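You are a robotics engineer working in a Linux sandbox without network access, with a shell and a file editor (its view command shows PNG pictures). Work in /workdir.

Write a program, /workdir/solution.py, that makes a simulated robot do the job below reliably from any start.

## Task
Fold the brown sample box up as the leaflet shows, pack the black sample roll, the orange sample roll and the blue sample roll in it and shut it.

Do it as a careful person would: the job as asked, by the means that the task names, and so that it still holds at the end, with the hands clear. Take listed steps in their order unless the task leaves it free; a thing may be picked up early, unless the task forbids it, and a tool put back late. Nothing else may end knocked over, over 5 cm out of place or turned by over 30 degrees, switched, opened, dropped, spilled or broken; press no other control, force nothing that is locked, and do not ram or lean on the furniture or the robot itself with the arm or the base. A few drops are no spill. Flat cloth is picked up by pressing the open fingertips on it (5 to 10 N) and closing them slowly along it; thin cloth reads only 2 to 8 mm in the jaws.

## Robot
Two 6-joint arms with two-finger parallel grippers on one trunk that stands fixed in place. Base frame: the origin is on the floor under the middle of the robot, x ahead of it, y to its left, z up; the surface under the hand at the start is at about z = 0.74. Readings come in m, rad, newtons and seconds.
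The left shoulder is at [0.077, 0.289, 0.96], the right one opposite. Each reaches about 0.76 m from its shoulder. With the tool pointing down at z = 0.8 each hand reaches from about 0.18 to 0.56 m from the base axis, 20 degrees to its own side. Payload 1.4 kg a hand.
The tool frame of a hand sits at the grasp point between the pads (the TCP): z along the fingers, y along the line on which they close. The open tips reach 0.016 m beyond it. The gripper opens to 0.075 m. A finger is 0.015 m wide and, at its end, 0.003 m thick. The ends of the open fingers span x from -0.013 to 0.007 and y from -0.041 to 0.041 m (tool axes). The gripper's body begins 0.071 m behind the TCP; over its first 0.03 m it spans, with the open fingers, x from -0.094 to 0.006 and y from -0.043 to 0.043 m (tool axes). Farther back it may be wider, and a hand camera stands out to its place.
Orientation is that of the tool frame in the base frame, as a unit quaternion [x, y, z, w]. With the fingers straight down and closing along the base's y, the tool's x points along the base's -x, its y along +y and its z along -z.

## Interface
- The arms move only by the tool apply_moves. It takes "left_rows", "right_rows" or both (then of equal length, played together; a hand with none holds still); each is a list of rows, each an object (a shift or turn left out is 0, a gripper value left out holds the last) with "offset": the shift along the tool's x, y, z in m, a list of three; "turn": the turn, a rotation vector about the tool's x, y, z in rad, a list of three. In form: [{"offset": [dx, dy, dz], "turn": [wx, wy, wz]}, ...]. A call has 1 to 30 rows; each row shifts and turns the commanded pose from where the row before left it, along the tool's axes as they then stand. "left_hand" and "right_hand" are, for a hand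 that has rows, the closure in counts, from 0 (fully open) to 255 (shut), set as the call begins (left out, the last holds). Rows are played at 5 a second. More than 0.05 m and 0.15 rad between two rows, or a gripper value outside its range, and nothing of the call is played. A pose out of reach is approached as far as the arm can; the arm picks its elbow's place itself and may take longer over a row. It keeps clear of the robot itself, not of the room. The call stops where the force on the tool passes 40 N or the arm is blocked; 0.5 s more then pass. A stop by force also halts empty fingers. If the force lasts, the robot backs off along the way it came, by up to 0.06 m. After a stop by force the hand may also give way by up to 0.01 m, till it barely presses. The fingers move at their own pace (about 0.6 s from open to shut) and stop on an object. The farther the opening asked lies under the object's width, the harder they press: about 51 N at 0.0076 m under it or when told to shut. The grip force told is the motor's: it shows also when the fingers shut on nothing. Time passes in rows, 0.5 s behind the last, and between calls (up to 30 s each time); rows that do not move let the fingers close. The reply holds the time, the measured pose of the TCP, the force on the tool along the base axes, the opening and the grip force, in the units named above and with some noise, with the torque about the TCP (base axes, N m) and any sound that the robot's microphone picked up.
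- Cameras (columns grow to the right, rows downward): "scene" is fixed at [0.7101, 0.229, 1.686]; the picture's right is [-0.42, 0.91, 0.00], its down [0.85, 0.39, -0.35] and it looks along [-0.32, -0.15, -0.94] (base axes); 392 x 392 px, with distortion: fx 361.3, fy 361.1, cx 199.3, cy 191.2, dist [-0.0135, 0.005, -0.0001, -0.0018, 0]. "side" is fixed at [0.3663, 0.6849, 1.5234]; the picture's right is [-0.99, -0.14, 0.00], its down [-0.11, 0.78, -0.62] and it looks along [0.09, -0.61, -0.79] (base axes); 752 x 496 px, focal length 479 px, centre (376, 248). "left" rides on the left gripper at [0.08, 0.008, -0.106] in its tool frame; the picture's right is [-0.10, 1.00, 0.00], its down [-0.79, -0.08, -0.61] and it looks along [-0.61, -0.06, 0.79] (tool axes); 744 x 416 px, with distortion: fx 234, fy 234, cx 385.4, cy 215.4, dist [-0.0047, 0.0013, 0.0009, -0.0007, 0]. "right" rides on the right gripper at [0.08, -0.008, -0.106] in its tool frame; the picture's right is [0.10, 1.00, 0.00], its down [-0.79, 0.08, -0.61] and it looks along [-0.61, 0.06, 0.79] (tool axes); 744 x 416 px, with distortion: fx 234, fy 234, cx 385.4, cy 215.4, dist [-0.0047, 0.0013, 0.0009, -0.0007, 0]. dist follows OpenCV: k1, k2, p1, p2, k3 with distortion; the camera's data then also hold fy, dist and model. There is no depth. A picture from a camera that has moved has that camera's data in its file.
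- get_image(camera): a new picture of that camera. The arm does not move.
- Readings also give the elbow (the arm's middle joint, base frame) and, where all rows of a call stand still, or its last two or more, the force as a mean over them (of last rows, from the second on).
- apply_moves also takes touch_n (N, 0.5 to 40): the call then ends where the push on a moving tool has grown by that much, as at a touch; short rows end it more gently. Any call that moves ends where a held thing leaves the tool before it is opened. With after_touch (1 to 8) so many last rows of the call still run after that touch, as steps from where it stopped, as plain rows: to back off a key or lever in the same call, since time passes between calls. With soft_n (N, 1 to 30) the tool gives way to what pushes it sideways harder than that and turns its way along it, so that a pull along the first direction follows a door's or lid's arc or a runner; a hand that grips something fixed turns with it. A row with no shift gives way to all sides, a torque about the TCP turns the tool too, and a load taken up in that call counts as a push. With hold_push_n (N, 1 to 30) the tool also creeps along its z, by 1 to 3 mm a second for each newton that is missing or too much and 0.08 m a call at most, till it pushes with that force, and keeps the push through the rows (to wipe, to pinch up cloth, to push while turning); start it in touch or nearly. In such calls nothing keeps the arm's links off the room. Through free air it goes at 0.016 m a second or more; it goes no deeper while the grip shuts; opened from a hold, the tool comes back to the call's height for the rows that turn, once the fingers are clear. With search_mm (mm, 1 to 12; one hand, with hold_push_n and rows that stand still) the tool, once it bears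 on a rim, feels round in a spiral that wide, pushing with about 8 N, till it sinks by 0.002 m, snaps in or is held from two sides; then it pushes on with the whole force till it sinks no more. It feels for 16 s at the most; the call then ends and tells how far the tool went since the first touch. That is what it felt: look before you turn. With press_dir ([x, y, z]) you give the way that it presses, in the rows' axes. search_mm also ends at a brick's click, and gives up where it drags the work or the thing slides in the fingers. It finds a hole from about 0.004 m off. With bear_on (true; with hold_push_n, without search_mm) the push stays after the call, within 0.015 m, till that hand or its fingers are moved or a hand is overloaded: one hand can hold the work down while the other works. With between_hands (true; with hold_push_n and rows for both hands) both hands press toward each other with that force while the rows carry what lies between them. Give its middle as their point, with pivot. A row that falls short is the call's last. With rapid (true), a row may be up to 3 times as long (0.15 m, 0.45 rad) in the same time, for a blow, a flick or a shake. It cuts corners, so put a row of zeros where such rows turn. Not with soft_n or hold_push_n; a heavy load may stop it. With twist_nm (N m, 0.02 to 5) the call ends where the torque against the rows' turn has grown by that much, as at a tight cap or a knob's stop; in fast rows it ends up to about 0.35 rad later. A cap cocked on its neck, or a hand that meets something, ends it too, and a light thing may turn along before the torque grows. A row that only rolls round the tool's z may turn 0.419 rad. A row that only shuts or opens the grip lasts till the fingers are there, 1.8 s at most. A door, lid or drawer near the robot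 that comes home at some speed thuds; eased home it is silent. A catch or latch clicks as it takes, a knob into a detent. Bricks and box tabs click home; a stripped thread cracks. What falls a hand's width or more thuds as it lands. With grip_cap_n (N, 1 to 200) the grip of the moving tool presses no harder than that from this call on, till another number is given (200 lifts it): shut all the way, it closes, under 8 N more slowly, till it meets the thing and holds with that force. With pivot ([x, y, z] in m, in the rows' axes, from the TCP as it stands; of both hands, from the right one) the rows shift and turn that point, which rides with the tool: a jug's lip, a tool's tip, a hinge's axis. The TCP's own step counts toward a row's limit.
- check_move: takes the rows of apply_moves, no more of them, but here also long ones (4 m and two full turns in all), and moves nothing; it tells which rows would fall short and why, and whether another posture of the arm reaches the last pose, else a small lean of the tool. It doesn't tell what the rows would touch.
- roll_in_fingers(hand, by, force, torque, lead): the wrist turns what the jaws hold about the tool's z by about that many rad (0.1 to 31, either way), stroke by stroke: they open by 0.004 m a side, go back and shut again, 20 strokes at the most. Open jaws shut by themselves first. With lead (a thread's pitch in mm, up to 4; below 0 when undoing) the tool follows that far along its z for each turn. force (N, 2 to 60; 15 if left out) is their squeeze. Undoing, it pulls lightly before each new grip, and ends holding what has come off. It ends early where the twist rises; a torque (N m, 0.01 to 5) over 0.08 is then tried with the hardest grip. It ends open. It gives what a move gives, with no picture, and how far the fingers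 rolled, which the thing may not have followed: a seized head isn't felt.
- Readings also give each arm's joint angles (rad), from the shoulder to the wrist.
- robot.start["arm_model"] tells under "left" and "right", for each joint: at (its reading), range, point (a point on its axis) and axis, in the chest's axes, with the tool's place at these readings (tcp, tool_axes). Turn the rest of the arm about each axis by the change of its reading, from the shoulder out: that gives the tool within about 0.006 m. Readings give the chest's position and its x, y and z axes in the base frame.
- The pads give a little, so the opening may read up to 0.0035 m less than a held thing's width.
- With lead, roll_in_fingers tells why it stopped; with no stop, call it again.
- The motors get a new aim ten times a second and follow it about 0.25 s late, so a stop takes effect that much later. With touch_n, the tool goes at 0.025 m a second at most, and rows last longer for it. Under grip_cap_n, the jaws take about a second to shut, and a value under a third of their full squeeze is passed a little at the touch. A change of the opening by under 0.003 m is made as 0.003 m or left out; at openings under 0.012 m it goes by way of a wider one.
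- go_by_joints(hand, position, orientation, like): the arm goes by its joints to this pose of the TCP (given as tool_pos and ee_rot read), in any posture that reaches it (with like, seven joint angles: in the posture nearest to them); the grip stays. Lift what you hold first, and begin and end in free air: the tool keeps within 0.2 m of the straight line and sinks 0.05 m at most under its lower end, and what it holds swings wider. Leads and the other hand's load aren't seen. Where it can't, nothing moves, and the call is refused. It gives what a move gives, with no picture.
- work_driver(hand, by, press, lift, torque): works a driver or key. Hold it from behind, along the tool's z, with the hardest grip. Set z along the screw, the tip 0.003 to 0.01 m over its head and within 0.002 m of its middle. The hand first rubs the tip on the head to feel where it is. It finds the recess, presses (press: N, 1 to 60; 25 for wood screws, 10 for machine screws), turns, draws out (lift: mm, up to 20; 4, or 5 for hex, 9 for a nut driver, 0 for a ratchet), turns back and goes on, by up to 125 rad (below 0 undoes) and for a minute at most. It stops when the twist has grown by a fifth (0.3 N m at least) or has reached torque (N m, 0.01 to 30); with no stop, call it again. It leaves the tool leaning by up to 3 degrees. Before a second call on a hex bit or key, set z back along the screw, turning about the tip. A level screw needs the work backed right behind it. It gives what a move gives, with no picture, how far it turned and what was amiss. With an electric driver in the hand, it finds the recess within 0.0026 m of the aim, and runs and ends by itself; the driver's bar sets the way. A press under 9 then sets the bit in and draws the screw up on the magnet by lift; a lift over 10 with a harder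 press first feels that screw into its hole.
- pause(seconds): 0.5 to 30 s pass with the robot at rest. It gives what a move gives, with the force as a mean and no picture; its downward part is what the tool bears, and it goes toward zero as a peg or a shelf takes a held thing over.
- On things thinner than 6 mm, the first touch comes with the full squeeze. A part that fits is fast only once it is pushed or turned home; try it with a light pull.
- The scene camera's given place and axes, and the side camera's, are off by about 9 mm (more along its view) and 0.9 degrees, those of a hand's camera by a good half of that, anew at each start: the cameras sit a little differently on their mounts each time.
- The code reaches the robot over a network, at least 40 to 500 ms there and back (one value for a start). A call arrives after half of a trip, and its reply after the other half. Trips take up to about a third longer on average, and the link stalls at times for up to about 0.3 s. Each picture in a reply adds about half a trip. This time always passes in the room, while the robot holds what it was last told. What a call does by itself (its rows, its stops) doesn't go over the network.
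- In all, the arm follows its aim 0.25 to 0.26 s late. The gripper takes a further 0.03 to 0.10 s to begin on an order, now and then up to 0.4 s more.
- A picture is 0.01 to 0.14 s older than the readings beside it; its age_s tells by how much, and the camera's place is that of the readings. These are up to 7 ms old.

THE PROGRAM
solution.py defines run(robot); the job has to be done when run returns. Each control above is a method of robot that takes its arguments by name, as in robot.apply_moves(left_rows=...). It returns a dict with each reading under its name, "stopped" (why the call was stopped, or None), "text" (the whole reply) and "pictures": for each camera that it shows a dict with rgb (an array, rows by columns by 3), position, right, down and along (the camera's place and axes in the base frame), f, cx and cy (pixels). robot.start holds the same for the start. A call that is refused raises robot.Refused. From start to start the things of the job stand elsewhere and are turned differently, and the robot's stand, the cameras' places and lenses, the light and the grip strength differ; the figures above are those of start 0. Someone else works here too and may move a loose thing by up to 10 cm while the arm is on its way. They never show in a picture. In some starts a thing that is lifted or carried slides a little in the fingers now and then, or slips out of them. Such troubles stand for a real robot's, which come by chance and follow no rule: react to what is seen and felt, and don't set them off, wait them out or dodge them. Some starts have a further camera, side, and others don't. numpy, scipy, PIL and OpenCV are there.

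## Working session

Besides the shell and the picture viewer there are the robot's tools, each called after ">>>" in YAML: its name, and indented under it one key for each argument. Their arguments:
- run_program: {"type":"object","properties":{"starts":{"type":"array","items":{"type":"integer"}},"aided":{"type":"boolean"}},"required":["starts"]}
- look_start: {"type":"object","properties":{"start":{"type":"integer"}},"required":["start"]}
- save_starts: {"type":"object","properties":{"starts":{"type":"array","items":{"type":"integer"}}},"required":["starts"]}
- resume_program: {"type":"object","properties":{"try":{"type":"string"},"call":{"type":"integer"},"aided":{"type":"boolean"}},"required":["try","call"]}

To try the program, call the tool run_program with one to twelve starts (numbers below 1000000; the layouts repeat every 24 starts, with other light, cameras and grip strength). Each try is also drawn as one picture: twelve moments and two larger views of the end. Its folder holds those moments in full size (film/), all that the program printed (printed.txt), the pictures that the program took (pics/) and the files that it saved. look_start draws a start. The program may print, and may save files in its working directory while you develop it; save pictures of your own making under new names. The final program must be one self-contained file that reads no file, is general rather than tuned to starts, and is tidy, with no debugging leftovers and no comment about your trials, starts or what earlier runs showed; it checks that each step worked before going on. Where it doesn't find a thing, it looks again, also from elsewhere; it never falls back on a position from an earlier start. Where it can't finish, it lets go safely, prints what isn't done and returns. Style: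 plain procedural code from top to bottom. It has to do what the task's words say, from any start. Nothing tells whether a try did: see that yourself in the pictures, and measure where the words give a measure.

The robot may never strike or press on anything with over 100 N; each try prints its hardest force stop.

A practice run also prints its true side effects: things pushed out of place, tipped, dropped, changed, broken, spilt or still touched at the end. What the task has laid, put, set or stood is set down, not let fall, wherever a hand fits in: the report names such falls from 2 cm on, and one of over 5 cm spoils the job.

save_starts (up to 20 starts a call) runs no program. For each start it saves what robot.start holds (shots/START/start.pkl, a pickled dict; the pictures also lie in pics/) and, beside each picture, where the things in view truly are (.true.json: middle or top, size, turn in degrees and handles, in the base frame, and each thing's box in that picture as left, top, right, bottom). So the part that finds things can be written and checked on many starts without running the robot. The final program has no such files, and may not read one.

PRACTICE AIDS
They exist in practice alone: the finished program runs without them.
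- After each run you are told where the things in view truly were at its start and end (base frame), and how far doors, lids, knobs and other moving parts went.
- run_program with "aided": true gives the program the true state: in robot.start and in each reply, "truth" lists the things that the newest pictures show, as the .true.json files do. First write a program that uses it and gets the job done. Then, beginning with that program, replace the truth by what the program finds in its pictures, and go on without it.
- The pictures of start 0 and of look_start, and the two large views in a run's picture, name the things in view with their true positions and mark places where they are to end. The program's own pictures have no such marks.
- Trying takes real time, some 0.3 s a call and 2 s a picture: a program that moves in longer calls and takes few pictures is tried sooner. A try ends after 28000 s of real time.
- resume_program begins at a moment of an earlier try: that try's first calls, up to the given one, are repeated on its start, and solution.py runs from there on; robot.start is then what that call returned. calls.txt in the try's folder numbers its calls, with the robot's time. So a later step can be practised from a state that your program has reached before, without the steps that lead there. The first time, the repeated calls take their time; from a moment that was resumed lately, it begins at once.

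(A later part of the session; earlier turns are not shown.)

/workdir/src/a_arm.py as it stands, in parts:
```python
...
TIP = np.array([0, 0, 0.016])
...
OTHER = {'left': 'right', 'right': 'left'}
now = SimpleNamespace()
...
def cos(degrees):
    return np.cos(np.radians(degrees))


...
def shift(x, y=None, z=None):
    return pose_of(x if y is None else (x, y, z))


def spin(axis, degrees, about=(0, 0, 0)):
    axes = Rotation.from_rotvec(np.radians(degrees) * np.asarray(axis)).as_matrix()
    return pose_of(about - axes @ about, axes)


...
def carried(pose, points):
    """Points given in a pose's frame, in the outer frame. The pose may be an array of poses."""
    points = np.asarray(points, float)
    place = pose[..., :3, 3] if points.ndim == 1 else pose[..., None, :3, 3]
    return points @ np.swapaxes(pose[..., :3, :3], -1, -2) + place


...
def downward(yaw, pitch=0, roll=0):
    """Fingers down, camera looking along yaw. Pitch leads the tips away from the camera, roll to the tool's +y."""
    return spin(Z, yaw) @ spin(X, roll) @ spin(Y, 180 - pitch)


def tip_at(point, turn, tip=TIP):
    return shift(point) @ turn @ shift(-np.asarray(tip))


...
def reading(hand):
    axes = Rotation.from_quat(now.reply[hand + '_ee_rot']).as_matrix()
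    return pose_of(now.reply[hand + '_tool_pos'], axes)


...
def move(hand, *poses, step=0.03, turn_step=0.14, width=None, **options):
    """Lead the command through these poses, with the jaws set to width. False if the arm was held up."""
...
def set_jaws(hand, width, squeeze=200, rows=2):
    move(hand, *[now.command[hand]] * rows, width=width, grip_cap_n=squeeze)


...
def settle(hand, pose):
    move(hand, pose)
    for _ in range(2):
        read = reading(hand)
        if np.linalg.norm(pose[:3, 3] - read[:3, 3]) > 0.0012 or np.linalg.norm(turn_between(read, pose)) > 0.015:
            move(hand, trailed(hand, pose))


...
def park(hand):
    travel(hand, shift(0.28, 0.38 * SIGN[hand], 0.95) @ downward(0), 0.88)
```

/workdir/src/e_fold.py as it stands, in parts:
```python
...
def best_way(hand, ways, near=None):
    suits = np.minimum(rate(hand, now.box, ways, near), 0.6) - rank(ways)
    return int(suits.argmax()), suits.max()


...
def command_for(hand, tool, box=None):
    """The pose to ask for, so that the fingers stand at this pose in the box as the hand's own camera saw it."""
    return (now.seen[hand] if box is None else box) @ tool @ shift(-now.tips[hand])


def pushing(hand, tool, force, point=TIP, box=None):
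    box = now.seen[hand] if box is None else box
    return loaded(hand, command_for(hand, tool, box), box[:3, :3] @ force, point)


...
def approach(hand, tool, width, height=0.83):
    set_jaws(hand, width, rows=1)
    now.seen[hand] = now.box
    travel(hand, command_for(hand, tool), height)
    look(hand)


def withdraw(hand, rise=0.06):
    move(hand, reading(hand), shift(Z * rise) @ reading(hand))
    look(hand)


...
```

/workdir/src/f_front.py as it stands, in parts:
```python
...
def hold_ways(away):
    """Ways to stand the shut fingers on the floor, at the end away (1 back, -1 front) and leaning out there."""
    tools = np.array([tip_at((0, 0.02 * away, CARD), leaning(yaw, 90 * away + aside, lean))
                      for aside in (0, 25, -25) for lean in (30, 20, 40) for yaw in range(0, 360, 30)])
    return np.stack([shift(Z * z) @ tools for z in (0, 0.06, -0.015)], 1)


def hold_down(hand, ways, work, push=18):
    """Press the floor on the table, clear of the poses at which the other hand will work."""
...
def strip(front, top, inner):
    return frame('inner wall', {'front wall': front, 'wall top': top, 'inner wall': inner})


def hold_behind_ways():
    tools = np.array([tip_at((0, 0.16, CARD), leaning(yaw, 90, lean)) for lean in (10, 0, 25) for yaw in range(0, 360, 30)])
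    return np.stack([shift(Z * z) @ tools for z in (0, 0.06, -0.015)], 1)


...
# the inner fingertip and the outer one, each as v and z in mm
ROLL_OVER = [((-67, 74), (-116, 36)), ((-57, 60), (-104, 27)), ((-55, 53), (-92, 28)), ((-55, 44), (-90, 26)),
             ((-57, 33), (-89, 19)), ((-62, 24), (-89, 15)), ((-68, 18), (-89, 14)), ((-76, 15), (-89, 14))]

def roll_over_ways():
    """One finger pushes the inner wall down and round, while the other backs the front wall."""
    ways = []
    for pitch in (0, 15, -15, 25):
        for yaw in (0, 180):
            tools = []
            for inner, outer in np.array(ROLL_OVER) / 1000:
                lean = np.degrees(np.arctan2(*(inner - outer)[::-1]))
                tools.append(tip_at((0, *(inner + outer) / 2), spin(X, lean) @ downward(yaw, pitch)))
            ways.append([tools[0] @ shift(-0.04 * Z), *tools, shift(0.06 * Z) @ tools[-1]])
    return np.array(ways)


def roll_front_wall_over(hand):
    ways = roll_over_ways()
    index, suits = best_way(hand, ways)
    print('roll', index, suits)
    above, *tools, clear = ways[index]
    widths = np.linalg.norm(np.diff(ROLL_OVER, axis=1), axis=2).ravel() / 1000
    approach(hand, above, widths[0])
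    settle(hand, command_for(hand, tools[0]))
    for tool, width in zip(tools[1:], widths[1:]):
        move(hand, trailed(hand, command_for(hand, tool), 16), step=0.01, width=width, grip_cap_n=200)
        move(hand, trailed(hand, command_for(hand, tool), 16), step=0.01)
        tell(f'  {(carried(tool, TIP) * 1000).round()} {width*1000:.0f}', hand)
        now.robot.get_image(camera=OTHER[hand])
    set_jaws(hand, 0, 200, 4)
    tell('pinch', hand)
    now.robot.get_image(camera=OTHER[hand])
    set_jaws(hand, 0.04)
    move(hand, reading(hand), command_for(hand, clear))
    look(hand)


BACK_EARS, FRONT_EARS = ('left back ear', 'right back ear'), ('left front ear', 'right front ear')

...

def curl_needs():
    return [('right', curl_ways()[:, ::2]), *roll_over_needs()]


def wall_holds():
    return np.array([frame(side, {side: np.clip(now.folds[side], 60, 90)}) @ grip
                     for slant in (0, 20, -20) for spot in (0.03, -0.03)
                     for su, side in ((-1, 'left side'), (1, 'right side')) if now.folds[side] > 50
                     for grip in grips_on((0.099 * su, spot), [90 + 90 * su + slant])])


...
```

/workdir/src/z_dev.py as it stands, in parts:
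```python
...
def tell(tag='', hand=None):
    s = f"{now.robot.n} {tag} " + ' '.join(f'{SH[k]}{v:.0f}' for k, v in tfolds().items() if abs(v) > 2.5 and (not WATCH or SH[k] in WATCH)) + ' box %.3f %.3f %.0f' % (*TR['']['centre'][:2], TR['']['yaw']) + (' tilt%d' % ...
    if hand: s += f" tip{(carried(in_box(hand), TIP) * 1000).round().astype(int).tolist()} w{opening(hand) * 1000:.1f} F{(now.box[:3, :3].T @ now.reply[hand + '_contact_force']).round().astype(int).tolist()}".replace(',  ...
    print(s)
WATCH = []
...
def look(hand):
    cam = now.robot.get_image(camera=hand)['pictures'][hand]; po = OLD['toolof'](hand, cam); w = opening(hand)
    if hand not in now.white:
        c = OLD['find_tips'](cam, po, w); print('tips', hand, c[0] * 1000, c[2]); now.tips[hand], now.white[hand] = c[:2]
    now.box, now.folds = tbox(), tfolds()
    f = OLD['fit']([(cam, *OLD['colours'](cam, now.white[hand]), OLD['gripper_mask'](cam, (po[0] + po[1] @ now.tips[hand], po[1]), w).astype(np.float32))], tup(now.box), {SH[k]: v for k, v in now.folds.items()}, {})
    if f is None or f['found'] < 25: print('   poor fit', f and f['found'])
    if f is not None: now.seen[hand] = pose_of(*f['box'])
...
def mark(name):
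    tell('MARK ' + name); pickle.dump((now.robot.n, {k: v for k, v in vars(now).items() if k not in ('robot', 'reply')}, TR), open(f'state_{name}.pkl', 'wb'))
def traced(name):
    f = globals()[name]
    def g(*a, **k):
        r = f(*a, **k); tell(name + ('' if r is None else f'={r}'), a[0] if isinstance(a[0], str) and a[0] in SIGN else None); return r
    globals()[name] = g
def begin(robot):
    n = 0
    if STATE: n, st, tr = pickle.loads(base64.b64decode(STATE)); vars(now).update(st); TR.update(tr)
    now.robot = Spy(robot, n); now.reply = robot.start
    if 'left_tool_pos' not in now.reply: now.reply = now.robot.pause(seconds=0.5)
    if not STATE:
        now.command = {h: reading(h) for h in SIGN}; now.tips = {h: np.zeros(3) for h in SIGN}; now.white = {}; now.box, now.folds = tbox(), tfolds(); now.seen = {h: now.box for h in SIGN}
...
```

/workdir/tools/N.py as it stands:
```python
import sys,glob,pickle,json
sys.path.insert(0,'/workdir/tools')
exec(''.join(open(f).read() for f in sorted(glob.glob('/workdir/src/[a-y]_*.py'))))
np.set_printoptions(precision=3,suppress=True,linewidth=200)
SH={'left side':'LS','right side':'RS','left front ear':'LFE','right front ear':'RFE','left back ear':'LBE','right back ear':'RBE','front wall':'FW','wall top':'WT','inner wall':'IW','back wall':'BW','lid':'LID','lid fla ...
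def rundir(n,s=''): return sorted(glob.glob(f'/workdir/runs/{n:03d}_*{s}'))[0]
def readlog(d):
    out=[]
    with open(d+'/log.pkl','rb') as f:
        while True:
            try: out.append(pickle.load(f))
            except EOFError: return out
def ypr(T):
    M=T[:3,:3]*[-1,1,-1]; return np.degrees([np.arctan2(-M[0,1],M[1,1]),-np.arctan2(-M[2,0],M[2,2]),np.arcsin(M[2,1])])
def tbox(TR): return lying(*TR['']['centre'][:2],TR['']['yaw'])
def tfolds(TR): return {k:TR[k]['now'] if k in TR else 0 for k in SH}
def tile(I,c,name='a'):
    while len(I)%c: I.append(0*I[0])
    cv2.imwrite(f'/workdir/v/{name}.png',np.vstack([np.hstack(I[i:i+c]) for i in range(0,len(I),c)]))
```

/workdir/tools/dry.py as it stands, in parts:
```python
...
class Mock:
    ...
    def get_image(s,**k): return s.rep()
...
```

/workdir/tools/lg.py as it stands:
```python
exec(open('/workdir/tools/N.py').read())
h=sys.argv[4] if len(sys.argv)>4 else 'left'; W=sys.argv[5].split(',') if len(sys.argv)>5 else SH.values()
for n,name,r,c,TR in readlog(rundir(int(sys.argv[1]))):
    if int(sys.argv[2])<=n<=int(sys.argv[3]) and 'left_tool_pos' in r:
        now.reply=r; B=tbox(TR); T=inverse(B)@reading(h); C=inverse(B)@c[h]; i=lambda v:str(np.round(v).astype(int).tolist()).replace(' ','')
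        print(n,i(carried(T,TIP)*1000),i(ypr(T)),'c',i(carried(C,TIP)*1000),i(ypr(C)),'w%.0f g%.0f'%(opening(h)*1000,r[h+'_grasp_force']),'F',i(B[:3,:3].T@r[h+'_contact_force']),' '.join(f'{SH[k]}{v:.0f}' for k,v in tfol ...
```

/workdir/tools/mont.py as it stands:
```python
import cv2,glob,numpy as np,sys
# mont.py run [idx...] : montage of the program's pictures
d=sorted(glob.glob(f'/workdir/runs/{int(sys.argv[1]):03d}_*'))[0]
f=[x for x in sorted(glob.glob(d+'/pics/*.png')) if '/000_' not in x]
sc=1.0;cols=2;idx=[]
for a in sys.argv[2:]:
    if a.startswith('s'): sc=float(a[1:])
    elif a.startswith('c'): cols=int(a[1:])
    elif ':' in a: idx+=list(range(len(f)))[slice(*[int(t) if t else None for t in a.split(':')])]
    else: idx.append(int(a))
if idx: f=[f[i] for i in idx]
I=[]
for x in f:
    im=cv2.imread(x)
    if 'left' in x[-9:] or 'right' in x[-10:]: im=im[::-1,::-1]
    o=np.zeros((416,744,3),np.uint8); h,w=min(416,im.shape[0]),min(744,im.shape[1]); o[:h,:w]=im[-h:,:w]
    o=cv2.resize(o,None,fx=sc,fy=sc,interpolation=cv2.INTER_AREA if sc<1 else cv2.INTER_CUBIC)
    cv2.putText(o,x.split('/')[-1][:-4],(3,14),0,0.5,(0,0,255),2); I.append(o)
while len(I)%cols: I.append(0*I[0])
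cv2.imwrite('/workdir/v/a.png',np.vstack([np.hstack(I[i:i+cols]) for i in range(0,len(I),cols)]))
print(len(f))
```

>>> resume_program:
  try: "046_start16"
  call: 323
  aided: true

```text
start 16: the program ran to its end; ended at 586 s after 36 calls; force stops 0; side effects: none; picture: runs/047_start16/film.png
truly, at the start (base frame, m): brown sample box middle [0.401, 0.112, 0.741], turned 2.0 degrees; black sample roll middle [0.259, -0.205, 0.752], turned -180.0 degrees; brown sample box inside top [0.401, 0.114, 0.743], turned 2.0 degrees; orange sample roll middle [0.545, -0.114, 0.752], turned 149.0 degrees; blue sample roll middle [0.496, -0.197, 0.752], turned -14.0 degrees; brown sample box left side middle [0.301, 0.109, 0.741], turned to 0.0 degrees (shut 90.0, open 0.0); brown sample box left front ear middle [0.305, 0.003, 0.741], turned to 0.0 degrees (shut 90.0, open 0.0); brown sample box left back ear middle [0.298, 0.214, 0.741], turned to 0.0 degrees (shut 90.0, open 0.0); brown sample box front wall middle [0.405, 0.007, 0.741], turned to -0.0 degrees (shut 90.0, open 0.0); brown sample box inner wall middle [0.406, -0.038, 0.741], turned to 0.0 degrees (shut 90.0, open 0.0); brown sample box wall top middle [0.406, -0.016, 0.741], turned to 0.0 degrees (shut 90.0, open 0.0); brown sample box back wall middle [0.398, 0.218, 0.741], turned to -0.0 degrees (shut 90.0, open 0.0); brown sample box right side middle [0.502, 0.116, 0.741], turned to 0.0 degrees (shut 90.0, open 0.0); brown sample box right front ear middle [0.505, 0.009, 0.741], turned to 0.0 degrees (shut 90.0, open 0.0); brown sample box left lid wing middle [0.303, 0.318, 0.741], turned to 0.0 degrees (shut 90.0, open 0.0); brown sample box right back ear middle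 [0.498, 0.221, 0.741], turned to 0.0 degrees (shut 90.0, open 0.0)
truly, at the end (base frame, m): brown sample box middle [0.402, 0.118, 0.742], turned 9.0 degrees; black sample roll middle [0.259, -0.205, 0.752], turned -180.0 degrees; brown sample box inside top [0.401, 0.12, 0.743], turned 9.0 degrees; orange sample roll middle [0.545, -0.114, 0.752], turned 149.0 degrees; blue sample roll middle [0.496, -0.197, 0.752], turned -14.0 degrees; brown sample box inner wall middle [0.422, -0.01, 0.779], turned to 55.7 degrees (shut 90.0, open 0.0); brown sample box left front ear middle [0.353, 0.021, 0.765], turned to 78.5 degrees (shut 90.0, open 0.0); brown sample box wall top middle [0.422, -0.004, 0.759], turned to 1.1 degrees (shut 90.0, open 0.0); brown sample box front wall middle [0.418, 0.016, 0.75], turned to 25.1 degrees (shut 90.0, open 0.0); brown sample box right front ear middle [0.475, 0.044, 0.763], turned to 85.1 degrees (shut 90.0, open 0.0); brown sample box left side middle [0.317, 0.104, 0.76], turned to 76.5 degrees (shut 90.0, open 0.0); brown sample box right side middle [0.485, 0.132, 0.761], turned to 82.6 degrees (shut 90.0, open 0.0); brown sample box left lid wing middle [0.278, 0.31, 0.742], turned to 0.5 degrees (shut 90.0, open 0.0); brown sample box left back ear middle [0.322, 0.197, 0.765], turned to 71.3 degrees (shut 90.0, open 0.0); brown sample box lid flap middle [0.353, 0.417, 0.742], turned to 0.0 degrees (shut 90.0, open 0.0); brown sample box lid middle [0.369, 0.322, 0.741], turned to 0.0 degrees (shut 90.0, open 0.0)
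truly, parts that move: brown sample box left side turns from 90 (shut) to 0 (open) degrees: 0 at the start, -0.1 to 139.5 on the way, 76.5 at the end; brown sample box left front ear turns from 90 (shut) to 0 (open) degrees: 0 at the start, -8.7 to 154.1 on the way, 78.5 at the end; brown sample box left back ear turns from 90 (shut) to 0 (open) degrees: 0 at the start, -10.8 to 140.5 on the way, 71.3 at the end; brown sample box front wall turns from 90 (shut) to 0 (open) degrees: -0 at the start, -0 to 68.3 on the way, 25.1 at the end; brown sample box inner wall turns from 90 (shut) to 0 (open) degrees: 0 at the start, 0 to 110.8 on the way, 55.7 at the end; brown sample box wall top turns from 90 (shut) to 0 (open) degrees: 0 at the start, 0 to 13.1 on the way, 1.1 at the end; brown sample box back wall turns from 90 (shut) to 0 (open) degrees: -0 at the start, -1.5 to 1.4 on the way, -0.6 at the end; brown sample box right side turns from 90 (shut) to 0 (open) degrees: 0 at the start, -0.2 to 139.6 on the way, 82.6 at the end
333 take_from_above=True LS79 RS83 FW38 box 0.406 0.166 -5 tip[-85,29,19] w2.0 F[1,0,0]
334 carry_for LS76 RS83 FW38 box 0.406 0.121 9 tilt2 tip[-85,29,25] w2.0 F[-1,1,0]
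337 let_go LS76 RS83 FW38 box 0.406 0.121 9 tip[-100,31,81] w40.0 F[0,-2,-2]
curl 6 -0.6955971812419912
347 take_from_above=True LS76 RS83 FW38 box 0.406 0.121 9 tip[-19,-131,40] w2.0 F[-1,0,0]
348   M0.31 [15.2, 13.1, 25.5] LS76 RS83 FW15 WT13 IW26 box 0.405 0.119 9 tip[-22,-137,26] w2.0 F[1,0,4]
349   M0.3 [14.8, 13.1, 38.3] LS76 RS83 FW15 WT13 IW38 box 0.404 0.119 8 tip[-23,-132,28] w2.0 F[4,0,4]
350   M0.31 [17.4, 13.1, 47.8] LS76 RS83 FW17 WT13 IW48 box 0.404 0.118 8 tip[-25,-129,31] w2.0 F[-3,-2,3]
351   M0.23 [17.1, 12.4, 61.4] LS76 RS83 FW17 WT12 IW61 box 0.404 0.118 8 tip[-25,-124,31] w2.0 F[1,-2,2]
352   M0.12 [15.3, 11.5, 77.2] LS76 RS83 FW15 WT12 IW77 box 0.403 0.117 8 tip[-25,-120,29] w2.0 F[-4,-4,4]
353   M0.08 [10.0, 10.3, 95.8] LS76 RS83 FW10 WT10 IW96 box 0.404 0.118 8 tip[-26,-116,23] w2.0 F[-2,-5,5]
354   M0.07 [7.2, 10.0, 110.8] LS76 RS83 FW7 WT10 IW111 box 0.405 0.119 7 tip[-27,-112,18] w2.0 F[-5,-7,4]
354   M0.07 [7.2, 10.0, 110.8] LS76 RS83 FW7 WT10 IW111 box 0.405 0.119 7 tip[-27,-112,18] w2.0 F[-5,-7,4]
356 carry_for LS76 RS83 FW25 WT3 IW67 box 0.402 0.118 9 tilt1 tip[-22,-125,39] w2.0 F[-3,-3,0]
359 let_go LS76 RS83 FW25 IW56 box 0.402 0.118 9 tip[-46,-117,92] w40.0 F[1,1,-2]
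359 MARK curl LS76 RS83 FW25 IW56 box 0.402 0.118 9
```

```bash
cd /workdir
python3 - <<'E'
s=open('src/f_front.py').read()
a=s.index("ROLL_OVER = ["); b=s.index("def roll_over_ways")
s=s[:a]+'''ROLL_OVER = [((-91, 52), (-135, 8)), ((-76, 55), (-120, 11)), ((-67, 68), (-111, 24)), ((-58, 75), (-102, 31)),
             ((-45, 78), (-89, 34)), ((-60, 64), (-89, 34)), ((-58, 47), (-89, 30)), ((-61, 34), (-89, 22)),
             ((-67, 24), (-89, 17)), ((-73, 18), (-89, 16)), ((-78, 16), (-89, 16))]


'''+s[b:]
s=s.replace("""        now.robot.get_image(camera=OTHER[hand])
    set_jaws(hand, 0, 200, 4)""","""        if width < 0.045: now.robot.get_image(camera=OTHER[hand])
    set_jaws(hand, 0, 200, 4)""")
open('src/f_front.py','w').write(s)
E
cat > exp/f2.py <<'E'
for n in ('carry_for','let_go','hold_down'): traced(n)
def run(robot):
    begin(robot); WATCH[:]='LS RS LFE RFE FW WT IW'.split()
    hold_down('left',hold_ways(1),roll_over_ways()[0],25); roll_front_wall_over('right'); mark('fw'); park('right'); withdraw('left'); tell('end')
E
./mk f2 47 curl
```

```text
resume 047_start16 359
```

>>> resume_program:
  try: "047_start16"
  call: 359
  aided: true

```text
start 16: the program ran to its end; ended at 634 s after 45 calls; force stops 0; side effects: none; picture: runs/048_start16/film.png
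truly, at the start (base frame, m): brown sample box middle [0.401, 0.112, 0.741], turned 2.0 degrees; black sample roll middle [0.259, -0.205, 0.752], turned -180.0 degrees; brown sample box inside top [0.401, 0.114, 0.743], turned 2.0 degrees; orange sample roll middle [0.545, -0.114, 0.752], turned 149.0 degrees; blue sample roll middle [0.496, -0.197, 0.752], turned -14.0 degrees; brown sample box left side middle [0.301, 0.109, 0.741], turned to 0.0 degrees (shut 90.0, open 0.0); brown sample box left front ear middle [0.305, 0.003, 0.741], turned to 0.0 degrees (shut 90.0, open 0.0); brown sample box left back ear middle [0.298, 0.214, 0.741], turned to 0.0 degrees (shut 90.0, open 0.0); brown sample box front wall middle [0.405, 0.007, 0.741], turned to -0.0 degrees (shut 90.0, open 0.0); brown sample box inner wall middle [0.406, -0.038, 0.741], turned to 0.0 degrees (shut 90.0, open 0.0); brown sample box wall top middle [0.406, -0.016, 0.741], turned to 0.0 degrees (shut 90.0, open 0.0); brown sample box back wall middle [0.398, 0.218, 0.741], turned to -0.0 degrees (shut 90.0, open 0.0); brown sample box right side middle [0.502, 0.116, 0.741], turned to 0.0 degrees (shut 90.0, open 0.0); brown sample box right front ear middle [0.505, 0.009, 0.741], turned to 0.0 degrees (shut 90.0, open 0.0); brown sample box left lid wing middle [0.303, 0.318, 0.741], turned to 0.0 degrees (shut 90.0, open 0.0); brown sample box right back ear middle [0.498, 0.221, 0.741], turned to 0.0 degrees (shut 90.0, open 0.0)
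truly, at the end (base frame, m): brown sample box middle [0.402, 0.119, 0.742], turned 9.0 degrees; black sample roll middle [0.259, -0.205, 0.752], turned -180.0 degrees; brown sample box inside top [0.402, 0.12, 0.743], turned 9.0 degrees; orange sample roll middle [0.545, -0.114, 0.752], turned 149.0 degrees; blue sample roll middle [0.496, -0.197, 0.752], turned -14.0 degrees; brown sample box left back ear middle [0.323, 0.197, 0.764], turned to 71.3 degrees (shut 90.0, open 0.0); brown sample box back wall middle [0.385, 0.223, 0.742], turned to 0.0 degrees (shut 90.0, open 0.0); brown sample box right back ear middle [0.451, 0.22, 0.763], turned to 66.5 degrees (shut 90.0, open 0.0); brown sample box left side middle [0.318, 0.105, 0.76], turned to 78.3 degrees (shut 90.0, open 0.0); brown sample box right side middle [0.485, 0.132, 0.76], turned to 81.2 degrees (shut 90.0, open 0.0); brown sample box right front ear middle [0.476, 0.045, 0.764], turned to 86.0 degrees (shut 90.0, open 0.0); brown sample box front wall middle [0.418, 0.022, 0.757], turned to 52.3 degrees (shut 90.0, open 0.0); brown sample box left front ear middle [0.354, 0.022, 0.765], turned to 79.2 degrees (shut 90.0, open 0.0); brown sample box inner wall middle [0.42, 0.011, 0.794], turned to 62.7 degrees (shut 90.0, open 0.0); brown sample box wall top middle [0.42, 0.008, 0.774], turned to -8.7 degrees (shut 90.0, open 0.0); brown sample box lid middle [0.369, 0.322, 0.742], turned to -0.0 degrees (shut 90.0, open 0.0)
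truly, parts that move: brown sample box left side turns from 90 (shut) to 0 (open) degrees: 0 at the start, 0 to 79.2 on the way, 78.3 at the end; brown sample box left front ear turns from 90 (shut) to 0 (open) degrees: 0 at the start, 0 to 104.3 on the way, 79.2 at the end; brown sample box left back ear turns from 90 (shut) to 0 (open) degrees: 0 at the start, 0 to 71.4 on the way, 71.3 at the end; brown sample box front wall turns from 90 (shut) to 0 (open) degrees: -0 at the start, -0 to 93.5 on the way, 52.3 at the end; brown sample box inner wall turns from 90 (shut) to 0 (open) degrees: 0 at the start, 0 to 110.8 on the way, 62.7 at the end; brown sample box wall top turns from 90 (shut) to 0 (open) degrees: 0 at the start, -26.5 to 13.1 on the way, -8.7 at the end; brown sample box back wall turns from 90 (shut) to 0 (open) degrees: -0 at the start, -0.9 to -0 on the way, 0 at the end; brown sample box right side turns from 90 (shut) to 0 (open) degrees: 0 at the start, 0 to 82.6 on the way, 81.2 at the end
hold 0 0.6
364 hold_down LS76 RS83 LFE78 RFE85 FW25 IW56 box 0.402 0.118 9 tip[-3,33,-1] w0.0 F[-2,2,26]
roll 2 0.5657142857142857
372   [  0. -98.  33.] 62 LS76 RS83 LFE78 RFE85 FW25 IW56 box 0.402 0.118 9 tip[1,-98,33] w62.1 F[-1,-1,2]
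374   [  0. -89.  46.] 62 LS76 RS83 LFE78 RFE85 FW34 IW56 box 0.402 0.118 9 tip[-1,-90,43] w62.1 F[0,-1,-2]
376   [  0. -80.  53.] 62 LS76 RS83 LFE78 RFE85 FW47 IW56 box 0.402 0.118 9 tip[0,-83,51] w62.1 F[2,0,-4]
378   [  0. -67.  56.] 62 LS76 RS83 LFE83 RFE85 FW70 IW56 box 0.402 0.118 9 tip[0,-70,56] w62.3 F[0,-6,-2]
380   [  0. -74.  49.] 42 LS76 RS82 LFE88 RFE89 FW86 WT-9 IW57 box 0.402 0.118 9 tip[0,-72,57] w42.9 F[-2,-8,5]
383   [  0. -74.  38.] 35 LS76 RS81 LFE104 RFE119 FW93 WT-21 IW74 box 0.402 0.119 9 tip[2,-64,54] w37.4 F[-3,-6,13]
386   [  0. -75.  28.] 30 LS76 RS81 LFE102 RFE115 FW93 WT-26 IW86 box 0.402 0.119 9 tip[3,-66,51] w36.5 F[-5,-4,20]
389   [  0. -78.  20.] 23 LS76 RS81 LFE94 RFE98 FW92 WT-23 IW88 box 0.402 0.119 9 tip[3,-67,49] w36.2 F[-8,-6,23]
392   [  0. -81.  17.] 16 LS77 RS81 LFE83 RFE86 FW68 WT-3 IW109 box 0.402 0.119 9 tip[3,-79,40] w36.0 F[-4,-2,23]
395   [  0. -83.  16.] 11 LS78 RS81 LFE90 RFE86 FW74 WT-3 IW110 box 0.402 0.119 9 tip[3,-76,40] w36.0 F[-5,-1,21]
397 pinch LS78 RS81 LFE89 RFE86 FW73 WT-3 IW111 box 0.402 0.119 9 tip[3,-76,39] w36.0 F[-6,-2,22]
401 MARK fw LS78 RS81 LFE79 RFE86 FW52 WT-9 IW63 box 0.402 0.119 9
404 end LS78 RS81 LFE79 RFE86 FW52 WT-9 IW63 box 0.402 0.119 9
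```

```bash
cd /workdir; python3 tools/mont.py 48 -10 -8 -7 -6 -5 -2 s0.9 c2; python3 tools/lg.py 48 368 386 right FW,WT,IW
```

```text
6
368 [2,-107,35] [5,20,45] c [5,-106,32] [4,20,45] w62 g0 F [0,-1,2] FW25 IW56 e1.00 
369 [4,-106,31] [4,20,45] c [7,-105,29] [4,20,44] w62 g0 F [-2,-1,-1] FW25 IW56 e1.00 
370 [6,-105,31] [4,20,45] c [7,-105,30] [4,20,44] w62 g0 F [-4,-2,2] FW25 IW56 e1.00 
371 [5,-91,34] [4,20,45] c [5,-91,34] [4,20,44] w62 g0 F [0,0,0] FW25 IW56 e1.00 
372 [5,-91,34] [4,20,45] c [5,-91,34] [3,20,44] w62 g0 F [-1,-1,2] FW25 IW56 e1.00 
373 [3,-85,40] [3,19,44] c [3,-82,48] [3,20,44] w62 g0 F [0,0,-1] FW29 IW56 e1.00 
374 [3,-84,45] [3,19,44] c [4,-79,55] [5,21,45] w62 g0 F [0,-1,-2] FW34 IW56 e1.00 
375 [3,-78,52] [3,20,44] c [3,-68,65] [6,22,46] w62 g1 F [2,-2,-2] FW45 IW56 e1.00 
376 [3,-76,53] [4,20,44] c [3,-63,67] [6,22,46] w62 g1 F [2,0,-4] FW47 IW56 e1.00 
377 [3,-68,54] [3,20,43] c [2,-47,72] [7,22,47] w62 g1 F [-5,-5,0] FW58 IW56 e1.00 
378 [3,-63,57] [3,20,44] c [1,-39,77] [8,23,49] w62 g2 F [0,-6,-2] FW70 IW56 e1.00 
379 [3,-67,57] [5,20,46] c [1,-44,70] [10,24,50] w43 g19 F [-3,-7,4] FW81 WT-8 IW65 e1.00 
380 [3,-64,59] [5,21,47] c [1,-44,64] [9,24,50] w43 g18 F [-2,-8,5] FW86 WT-9 IW57 e1.00 
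382 [4,-58,57] [4,20,31] c [5,-44,42] [5,22,32] w38 g25 F [-4,-7,10] FW94 WT-21 IW74 e1.00 
383 [4,-59,55] [4,20,31] c [4,-55,24] [3,21,29] w37 g24 F [-3,-6,13] FW93 WT-21 IW74 e1.00 
385 [4,-59,52] [3,20,25] c [3,-68,1] [2,20,21] w36 g53 F [-8,-7,20] FW93 WT-26 IW86 e1.00 
386 [6,-62,52] [3,20,25] c [3,-77,-4] [1,19,20] w36 g53 F [-5,-4,20] FW93 WT-26 IW86 e1.00 
```

View /workdir/v/a.png

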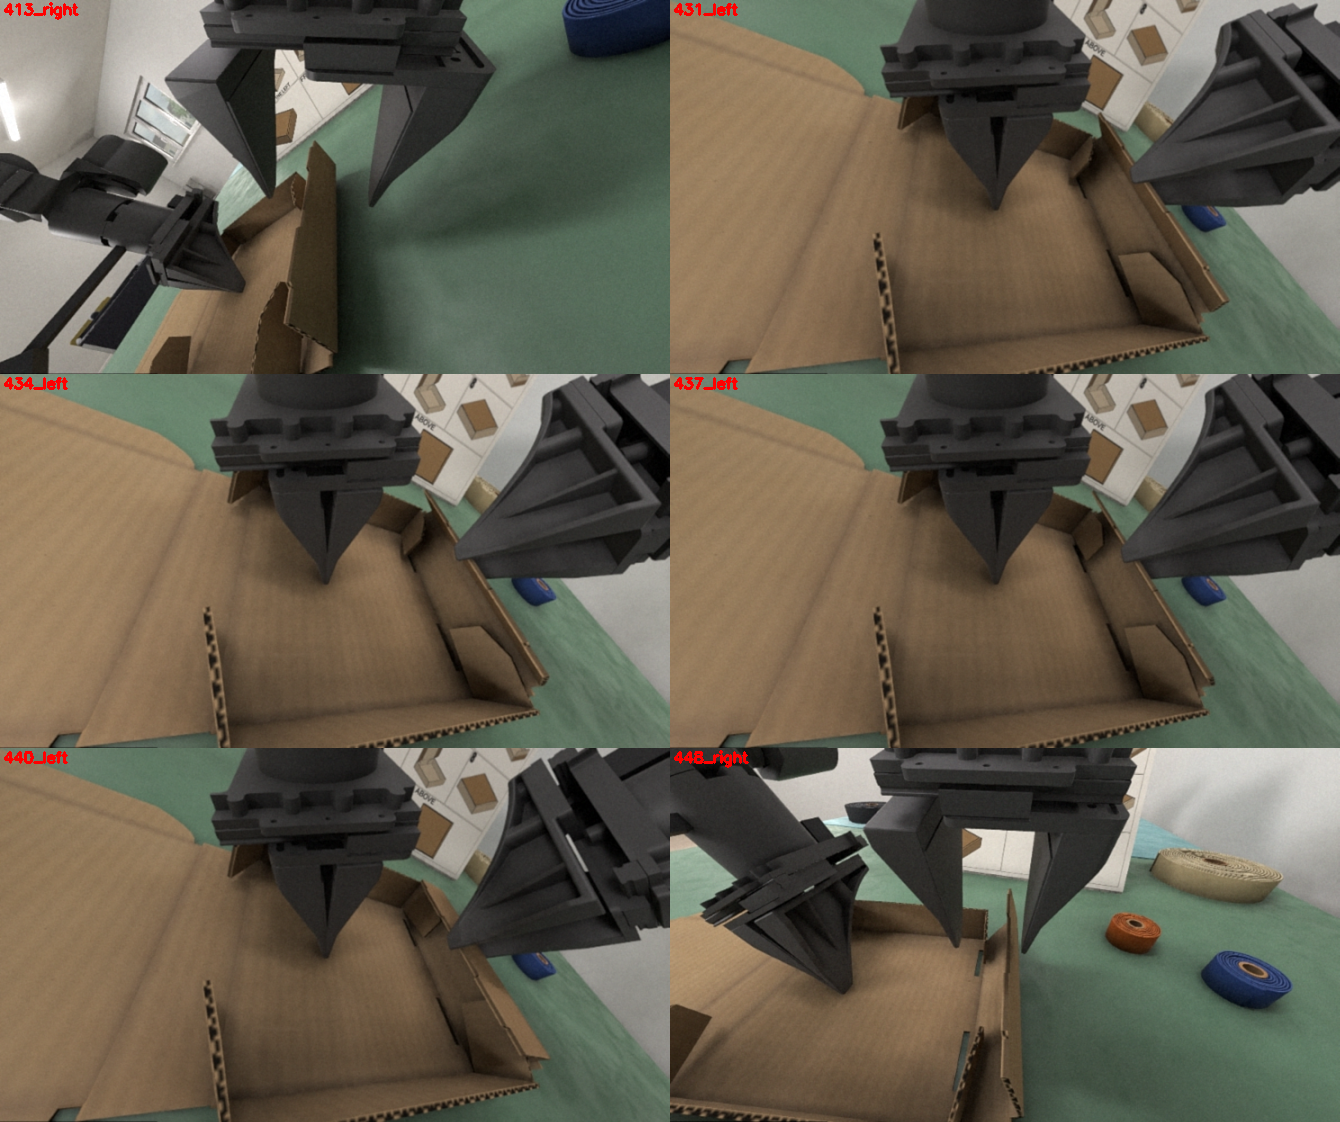

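```bash
cd /workdir
cp src/f_front.py /tmp/f_curl.py; python3 - <<'E'
s=open('src/f_front.py').read()
a=s.index("def hold_behind_ways"); b=s.index("BACK_EARS, FRONT_EARS")
s=s[:a]+'''# front wall, wall top, inner wall; the tool's lean; the push it takes
ROLL_OVER = [(30, 0, 0, 28, 0), (48, 3, 2, 28, 2), (66, 6, 4, 28, 4), (82, 8, 6, 26, 5), (93, 15, 11, 24, 9),
             (93, 35, 12, 22, 9), (93, 55, 12, 19, 9), (93, 75, 12, 16, 9), (92, 92, 14, 12, 11), (90, 95, 32, 8, 11),
             (88, 95, 48, 4, 11), (88, 95, 60, 0, 9)]
ROLL_WIDTH = 0.05


def roll_over_ways():
    """The finger that is nearer to the lid follows one spot of the inner wall; the other ends outside the front wall."""
    ways = []
    for pitch in (0, 15, -15, 25):
        for yaw in (0, 180):
            tools = [tip_at(carried(strip(*folds), (0, -0.157, 0)), spin(X, lean) @ downward(yaw, pitch),
                            TIP + Y * cos(yaw) * (ROLL_WIDTH / 2 + 0.001)) for *folds, lean, _ in ROLL_OVER]
            pinch = tip_at((0, -0.0832, 0.018), downward(yaw, pitch))
            start = shift(0, -0.025, 0) @ tools[0]
            ways.append([shift(0.06 * Z) @ start, start, *tools, pinch, shift(0.06 * Z) @ pinch])
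    return np.array(ways)


def roll_front_wall_over(hand):
    ways = roll_over_ways()
    index, suits = best_way(hand, ways)
    print('roll', index, suits)
    above, start, *tools, pinch, clear = ways[index]
    approach(hand, above, ROLL_WIDTH)
    settle(hand, command_for(hand, start))
    for tool, (*folds, _, push) in zip(tools, ROLL_OVER):
        move(hand, pushing(hand, tool, push * strip(*folds)[:3, 2]), step=0.012)
        tell(f'  {folds} {(carried(tool, TIP) * 1000).round()}', hand)
        if folds[1] > 70: now.robot.get_image(camera=OTHER[hand])
    move(hand, *[pushing(hand, pinch, -5 * Z)] * 5, width=0, grip_cap_n=200)
    tell('pinch', hand)
    now.robot.get_image(camera=OTHER[hand])
    set_jaws(hand, 0.04)
    move(hand, reading(hand), command_for(hand, clear))
    look(hand)


'''+s[b:]
a=s.index("def curl_needs"); b=s.index("def wall_holds")
s=s[:a]+s[b:]
open('src/f_front.py','w').write(s)
E
cat > exp/f2.py <<'E'
for n in ('carry_for','let_go','hold_down'): traced(n)
def run(robot):
    begin(robot); WATCH[:]='LS RS LFE RFE FW WT IW'.split()
    hold_down('left',hold_ways(1),roll_over_ways()[0],25); roll_front_wall_over('right'); mark('fw'); park('right'); withdraw('left'); tell('end')
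E
./mk f2 46 strip
```

```text
resume 046_start16 323
```

>>> resume_program:
  try: "046_start16"
  call: 323
  aided: true

```text
start 16: the program ran to its end; ended at 587 s after 36 calls; force stops 0; side effects: none; picture: runs/049_start16/film.png
truly, at the start (base frame, m): brown sample box middle [0.401, 0.112, 0.741], turned 2.0 degrees; black sample roll middle [0.259, -0.205, 0.752], turned -180.0 degrees; brown sample box inside top [0.401, 0.114, 0.743], turned 2.0 degrees; orange sample roll middle [0.545, -0.114, 0.752], turned 149.0 degrees; blue sample roll middle [0.496, -0.197, 0.752], turned -14.0 degrees; brown sample box left side middle [0.301, 0.109, 0.741], turned to 0.0 degrees (shut 90.0, open 0.0); brown sample box left front ear middle [0.305, 0.003, 0.741], turned to 0.0 degrees (shut 90.0, open 0.0); brown sample box left back ear middle [0.298, 0.214, 0.741], turned to 0.0 degrees (shut 90.0, open 0.0); brown sample box front wall middle [0.405, 0.007, 0.741], turned to -0.0 degrees (shut 90.0, open 0.0); brown sample box inner wall middle [0.406, -0.038, 0.741], turned to 0.0 degrees (shut 90.0, open 0.0); brown sample box wall top middle [0.406, -0.016, 0.741], turned to 0.0 degrees (shut 90.0, open 0.0); brown sample box back wall middle [0.398, 0.218, 0.741], turned to -0.0 degrees (shut 90.0, open 0.0); brown sample box right side middle [0.502, 0.116, 0.741], turned to 0.0 degrees (shut 90.0, open 0.0); brown sample box right front ear middle [0.505, 0.009, 0.741], turned to 0.0 degrees (shut 90.0, open 0.0); brown sample box left lid wing middle [0.303, 0.318, 0.741], turned to 0.0 degrees (shut 90.0, open 0.0); brown sample box right back ear middle [0.498, 0.221, 0.741], turned to 0.0 degrees (shut 90.0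, open 0.0)
truly, at the end (base frame, m): brown sample box middle [0.405, 0.16, 0.742], turned -5.0 degrees; black sample roll middle [0.259, -0.205, 0.752], turned -180.0 degrees; brown sample box inside top [0.405, 0.162, 0.743], turned -5.0 degrees; orange sample roll middle [0.545, -0.114, 0.752], turned 149.0 degrees; blue sample roll middle [0.496, -0.197, 0.752], turned -14.0 degrees; brown sample box right back ear middle [0.477, 0.246, 0.762], turned to 66.5 degrees (shut 90.0, open 0.0); brown sample box left back ear middle [0.351, 0.256, 0.763], turned to 71.3 degrees (shut 90.0, open 0.0); brown sample box back wall middle [0.415, 0.265, 0.742], turned to 0.0 degrees (shut 90.0, open 0.0); brown sample box right side middle [0.489, 0.152, 0.761], turned to 83.4 degrees (shut 90.0, open 0.0); brown sample box left side middle [0.322, 0.168, 0.761], turned to 83.1 degrees (shut 90.0, open 0.0); brown sample box inner wall middle [0.397, 0.067, 0.787], turned to 67.7 degrees (shut 90.0, open 0.0); brown sample box right front ear middle [0.458, 0.07, 0.763], turned to 86.0 degrees (shut 90.0, open 0.0); brown sample box front wall middle [0.396, 0.062, 0.757], turned to 52.8 degrees (shut 90.0, open 0.0); brown sample box left front ear middle [0.337, 0.079, 0.763], turned to 81.6 degrees (shut 90.0, open 0.0); brown sample box wall top middle [0.395, 0.051, 0.775], turned to 31.5 degrees (shut 90.0, open 0.0); brown sample box lid middle [0.424, 0.365, 0.742], turned to -0.0 degrees (shut 90.0, open 0.0)
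truly, parts that move: brown sample box left side turns from 90 (shut) to 0 (open) degrees: 0 at the start, 0 to 86.9 on the way, 83.1 at the end; brown sample box left front ear turns from 90 (shut) to 0 (open) degrees: 0 at the start, 0 to 113.9 on the way, 81.6 at the end; brown sample box left back ear turns from 90 (shut) to 0 (open) degrees: 0 at the start, 0 to 71.4 on the way, 71.3 at the end; brown sample box front wall turns from 90 (shut) to 0 (open) degrees: -0 at the start, -0 to 94.3 on the way, 52.8 at the end; brown sample box inner wall turns from 90 (shut) to 0 (open) degrees: 0 at the start, 0 to 120.4 on the way, 67.7 at the end; brown sample box wall top turns from 90 (shut) to 0 (open) degrees: 0 at the start, 0 to 59.1 on the way, 31.5 at the end; brown sample box back wall turns from 90 (shut) to 0 (open) degrees: -0 at the start, -0.2 to -0 on the way, 0 at the end; brown sample box right side turns from 90 (shut) to 0 (open) degrees: 0 at the start, 0 to 86.9 on the way, 83.4 at the end
hold 0 0.6
328 hold_down LS79 RS83 LFE78 RFE85 FW38 box 0.405 0.165 -5 tip[-2,30,-1] w0.0 F[-3,0,24]
roll 2 0.5001497667254956
335   [30, 0, 0] [   0. -171.   23.] LS79 RS83 LFE78 RFE85 FW38 box 0.405 0.165 -5 tip[1,-173,24] w50.2 F[-2,-2,2]
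336   [48, 3, 2] [   0. -156.   42.] LS79 RS83 LFE80 RFE85 FW56 WT3 box 0.405 0.165 -5 tip[2,-149,45] w49.9 F[0,0,-3]
337   [66, 6, 4] [   0. -135.   55.] LS79 RS82 LFE87 RFE87 FW79 WT4 IW3 box 0.405 0.165 -5 tip[2,-123,64] w49.9 F[-3,-5,-1]
338   [82, 8, 6] [   0. -114.   60.] LS79 RS82 LFE93 RFE95 FW91 WT10 IW8 box 0.405 0.165 -5 tip[2,-100,69] w49.9 F[-4,-6,1]
339   [93, 15, 11] [  0. -95.  58.] LS78 RS81 LFE114 RFE128 FW94 WT31 IW12 box 0.406 0.165 -5 tip[1,-79,63] w49.9 F[0,-4,2]
340   [93, 35, 12] [  0. -86.  53.] LS78 RS81 LFE114 RFE126 FW94 WT47 IW12 box 0.406 0.165 -5 tip[0,-73,55] w49.9 F[1,-3,2]
341   [93, 55, 12] [  0. -80.  45.] LS79 RS81 LFE109 RFE116 FW94 WT56 IW15 box 0.405 0.165 -5 tip[-1,-71,48] w50.2 F[-3,-6,5]
342   [93, 75, 12] [  0. -77.  35.] LS80 RS81 LFE108 RFE112 FW93 WT51 IW39 box 0.406 0.165 -5 tip[0,-72,39] w50.2 F[0,1,8]
344   [92, 92, 14] [  0. -79.  27.] LS80 RS81 LFE106 RFE108 FW93 WT44 IW54 box 0.406 0.165 -5 tip[-1,-76,35] w50.5 F[-3,-2,12]
346   [90, 95, 32] [  0. -84.  21.] LS80 RS81 LFE103 RFE105 FW92 WT37 IW68 box 0.406 0.165 -5 tip[-1,-79,33] w50.8 F[-2,5,11]
348   [88, 95, 48] [  0. -90.  19.] LS86 RS86 LFE89 RFE89 FW89 WT52 IW112 box 0.406 0.165 -5 tip[-2,-99,12] w50.8 F[-2,5,3]
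350   [88, 95, 60] [  0. -94.  17.] LS87 RS87 LFE90 RFE90 FW91 WT58 IW120 box 0.406 0.165 -5 tip[-2,-106,12] w50.5 F[-3,3,3]
352 pinch LS87 RS87 LFE90 RFE90 FW91 WT59 IW120 box 0.405 0.160 -5 tip[-1,-85,13] w8.1 F[-1,-1,3]
356 MARK fw LS83 RS83 LFE82 RFE86 FW53 WT32 IW68 box 0.405 0.160 -5
359 end LS83 RS83 LFE82 RFE86 FW53 WT32 IW68 box 0.405 0.160 -5
```

```bash
cd /workdir; python3 - <<'E'
s=open('src/f_front.py').read()
a=s.index("# front wall, wall top, inner wall; the tool's lean; the push"); b=s.index("ROLL_WIDTH = ")
s=s[:a]+'''# front wall, wall top, inner wall; the fingertip's way out from the last crease; the tool's lean; the push along v and z
ROLL_OVER = [(30, 0, 0, .025, 28, 0, 0), (55, 3, 2, .025, 28, 1, 1), (78, 6, 4, .025, 26, 2.5, 0), (92, 12, 9, .025, 24, 5, -2),
             (93, 35, 12, .025, 22, 4, -5), (88, 52, 12, .023, 19, 0, -8), (87, 70, 12, .02, 16, -1, -11), (87, 85, 12, .019, 12, -2, -13),
             (88, 95, 18, .02, 10, -4, -13), (89, 95, 35, .022, 8, -7, -10), (90, 95, 52, .024, 4, -8, -7), (90, 93, 70, .025, 0, -9, -3)]
'''+s[b:]
s=s.replace("(0, -0.157, 0)), spin(X, lean)","(0, -0.1315 - out, 0)), spin(X, lean)").replace("for *folds, lean, _ in ROLL_OVER]","for *folds, out, lean, _, _ in ROLL_OVER]")
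s=s.replace("""    for tool, (*folds, _, push) in zip(tools, ROLL_OVER):
        move(hand, pushing(hand, tool, push * strip(*folds)[:3, 2]), step=0.012)
        tell(f'  {folds} ""","""    for tool, stage in zip(tools, ROLL_OVER):
        move(hand, pushing(hand, tool, [0, *stage[-2:]]), step=0.012)
        folds = stage[:3]
        tell(f'  {folds} """).replace("        if folds[1] > 70: now.robot.get_image(camera=OTHER[hand])\n","")
open('src/f_front.py','w').write(s)
E
./mk f2 46 strip
```

```text
resume 046_start16 323
```

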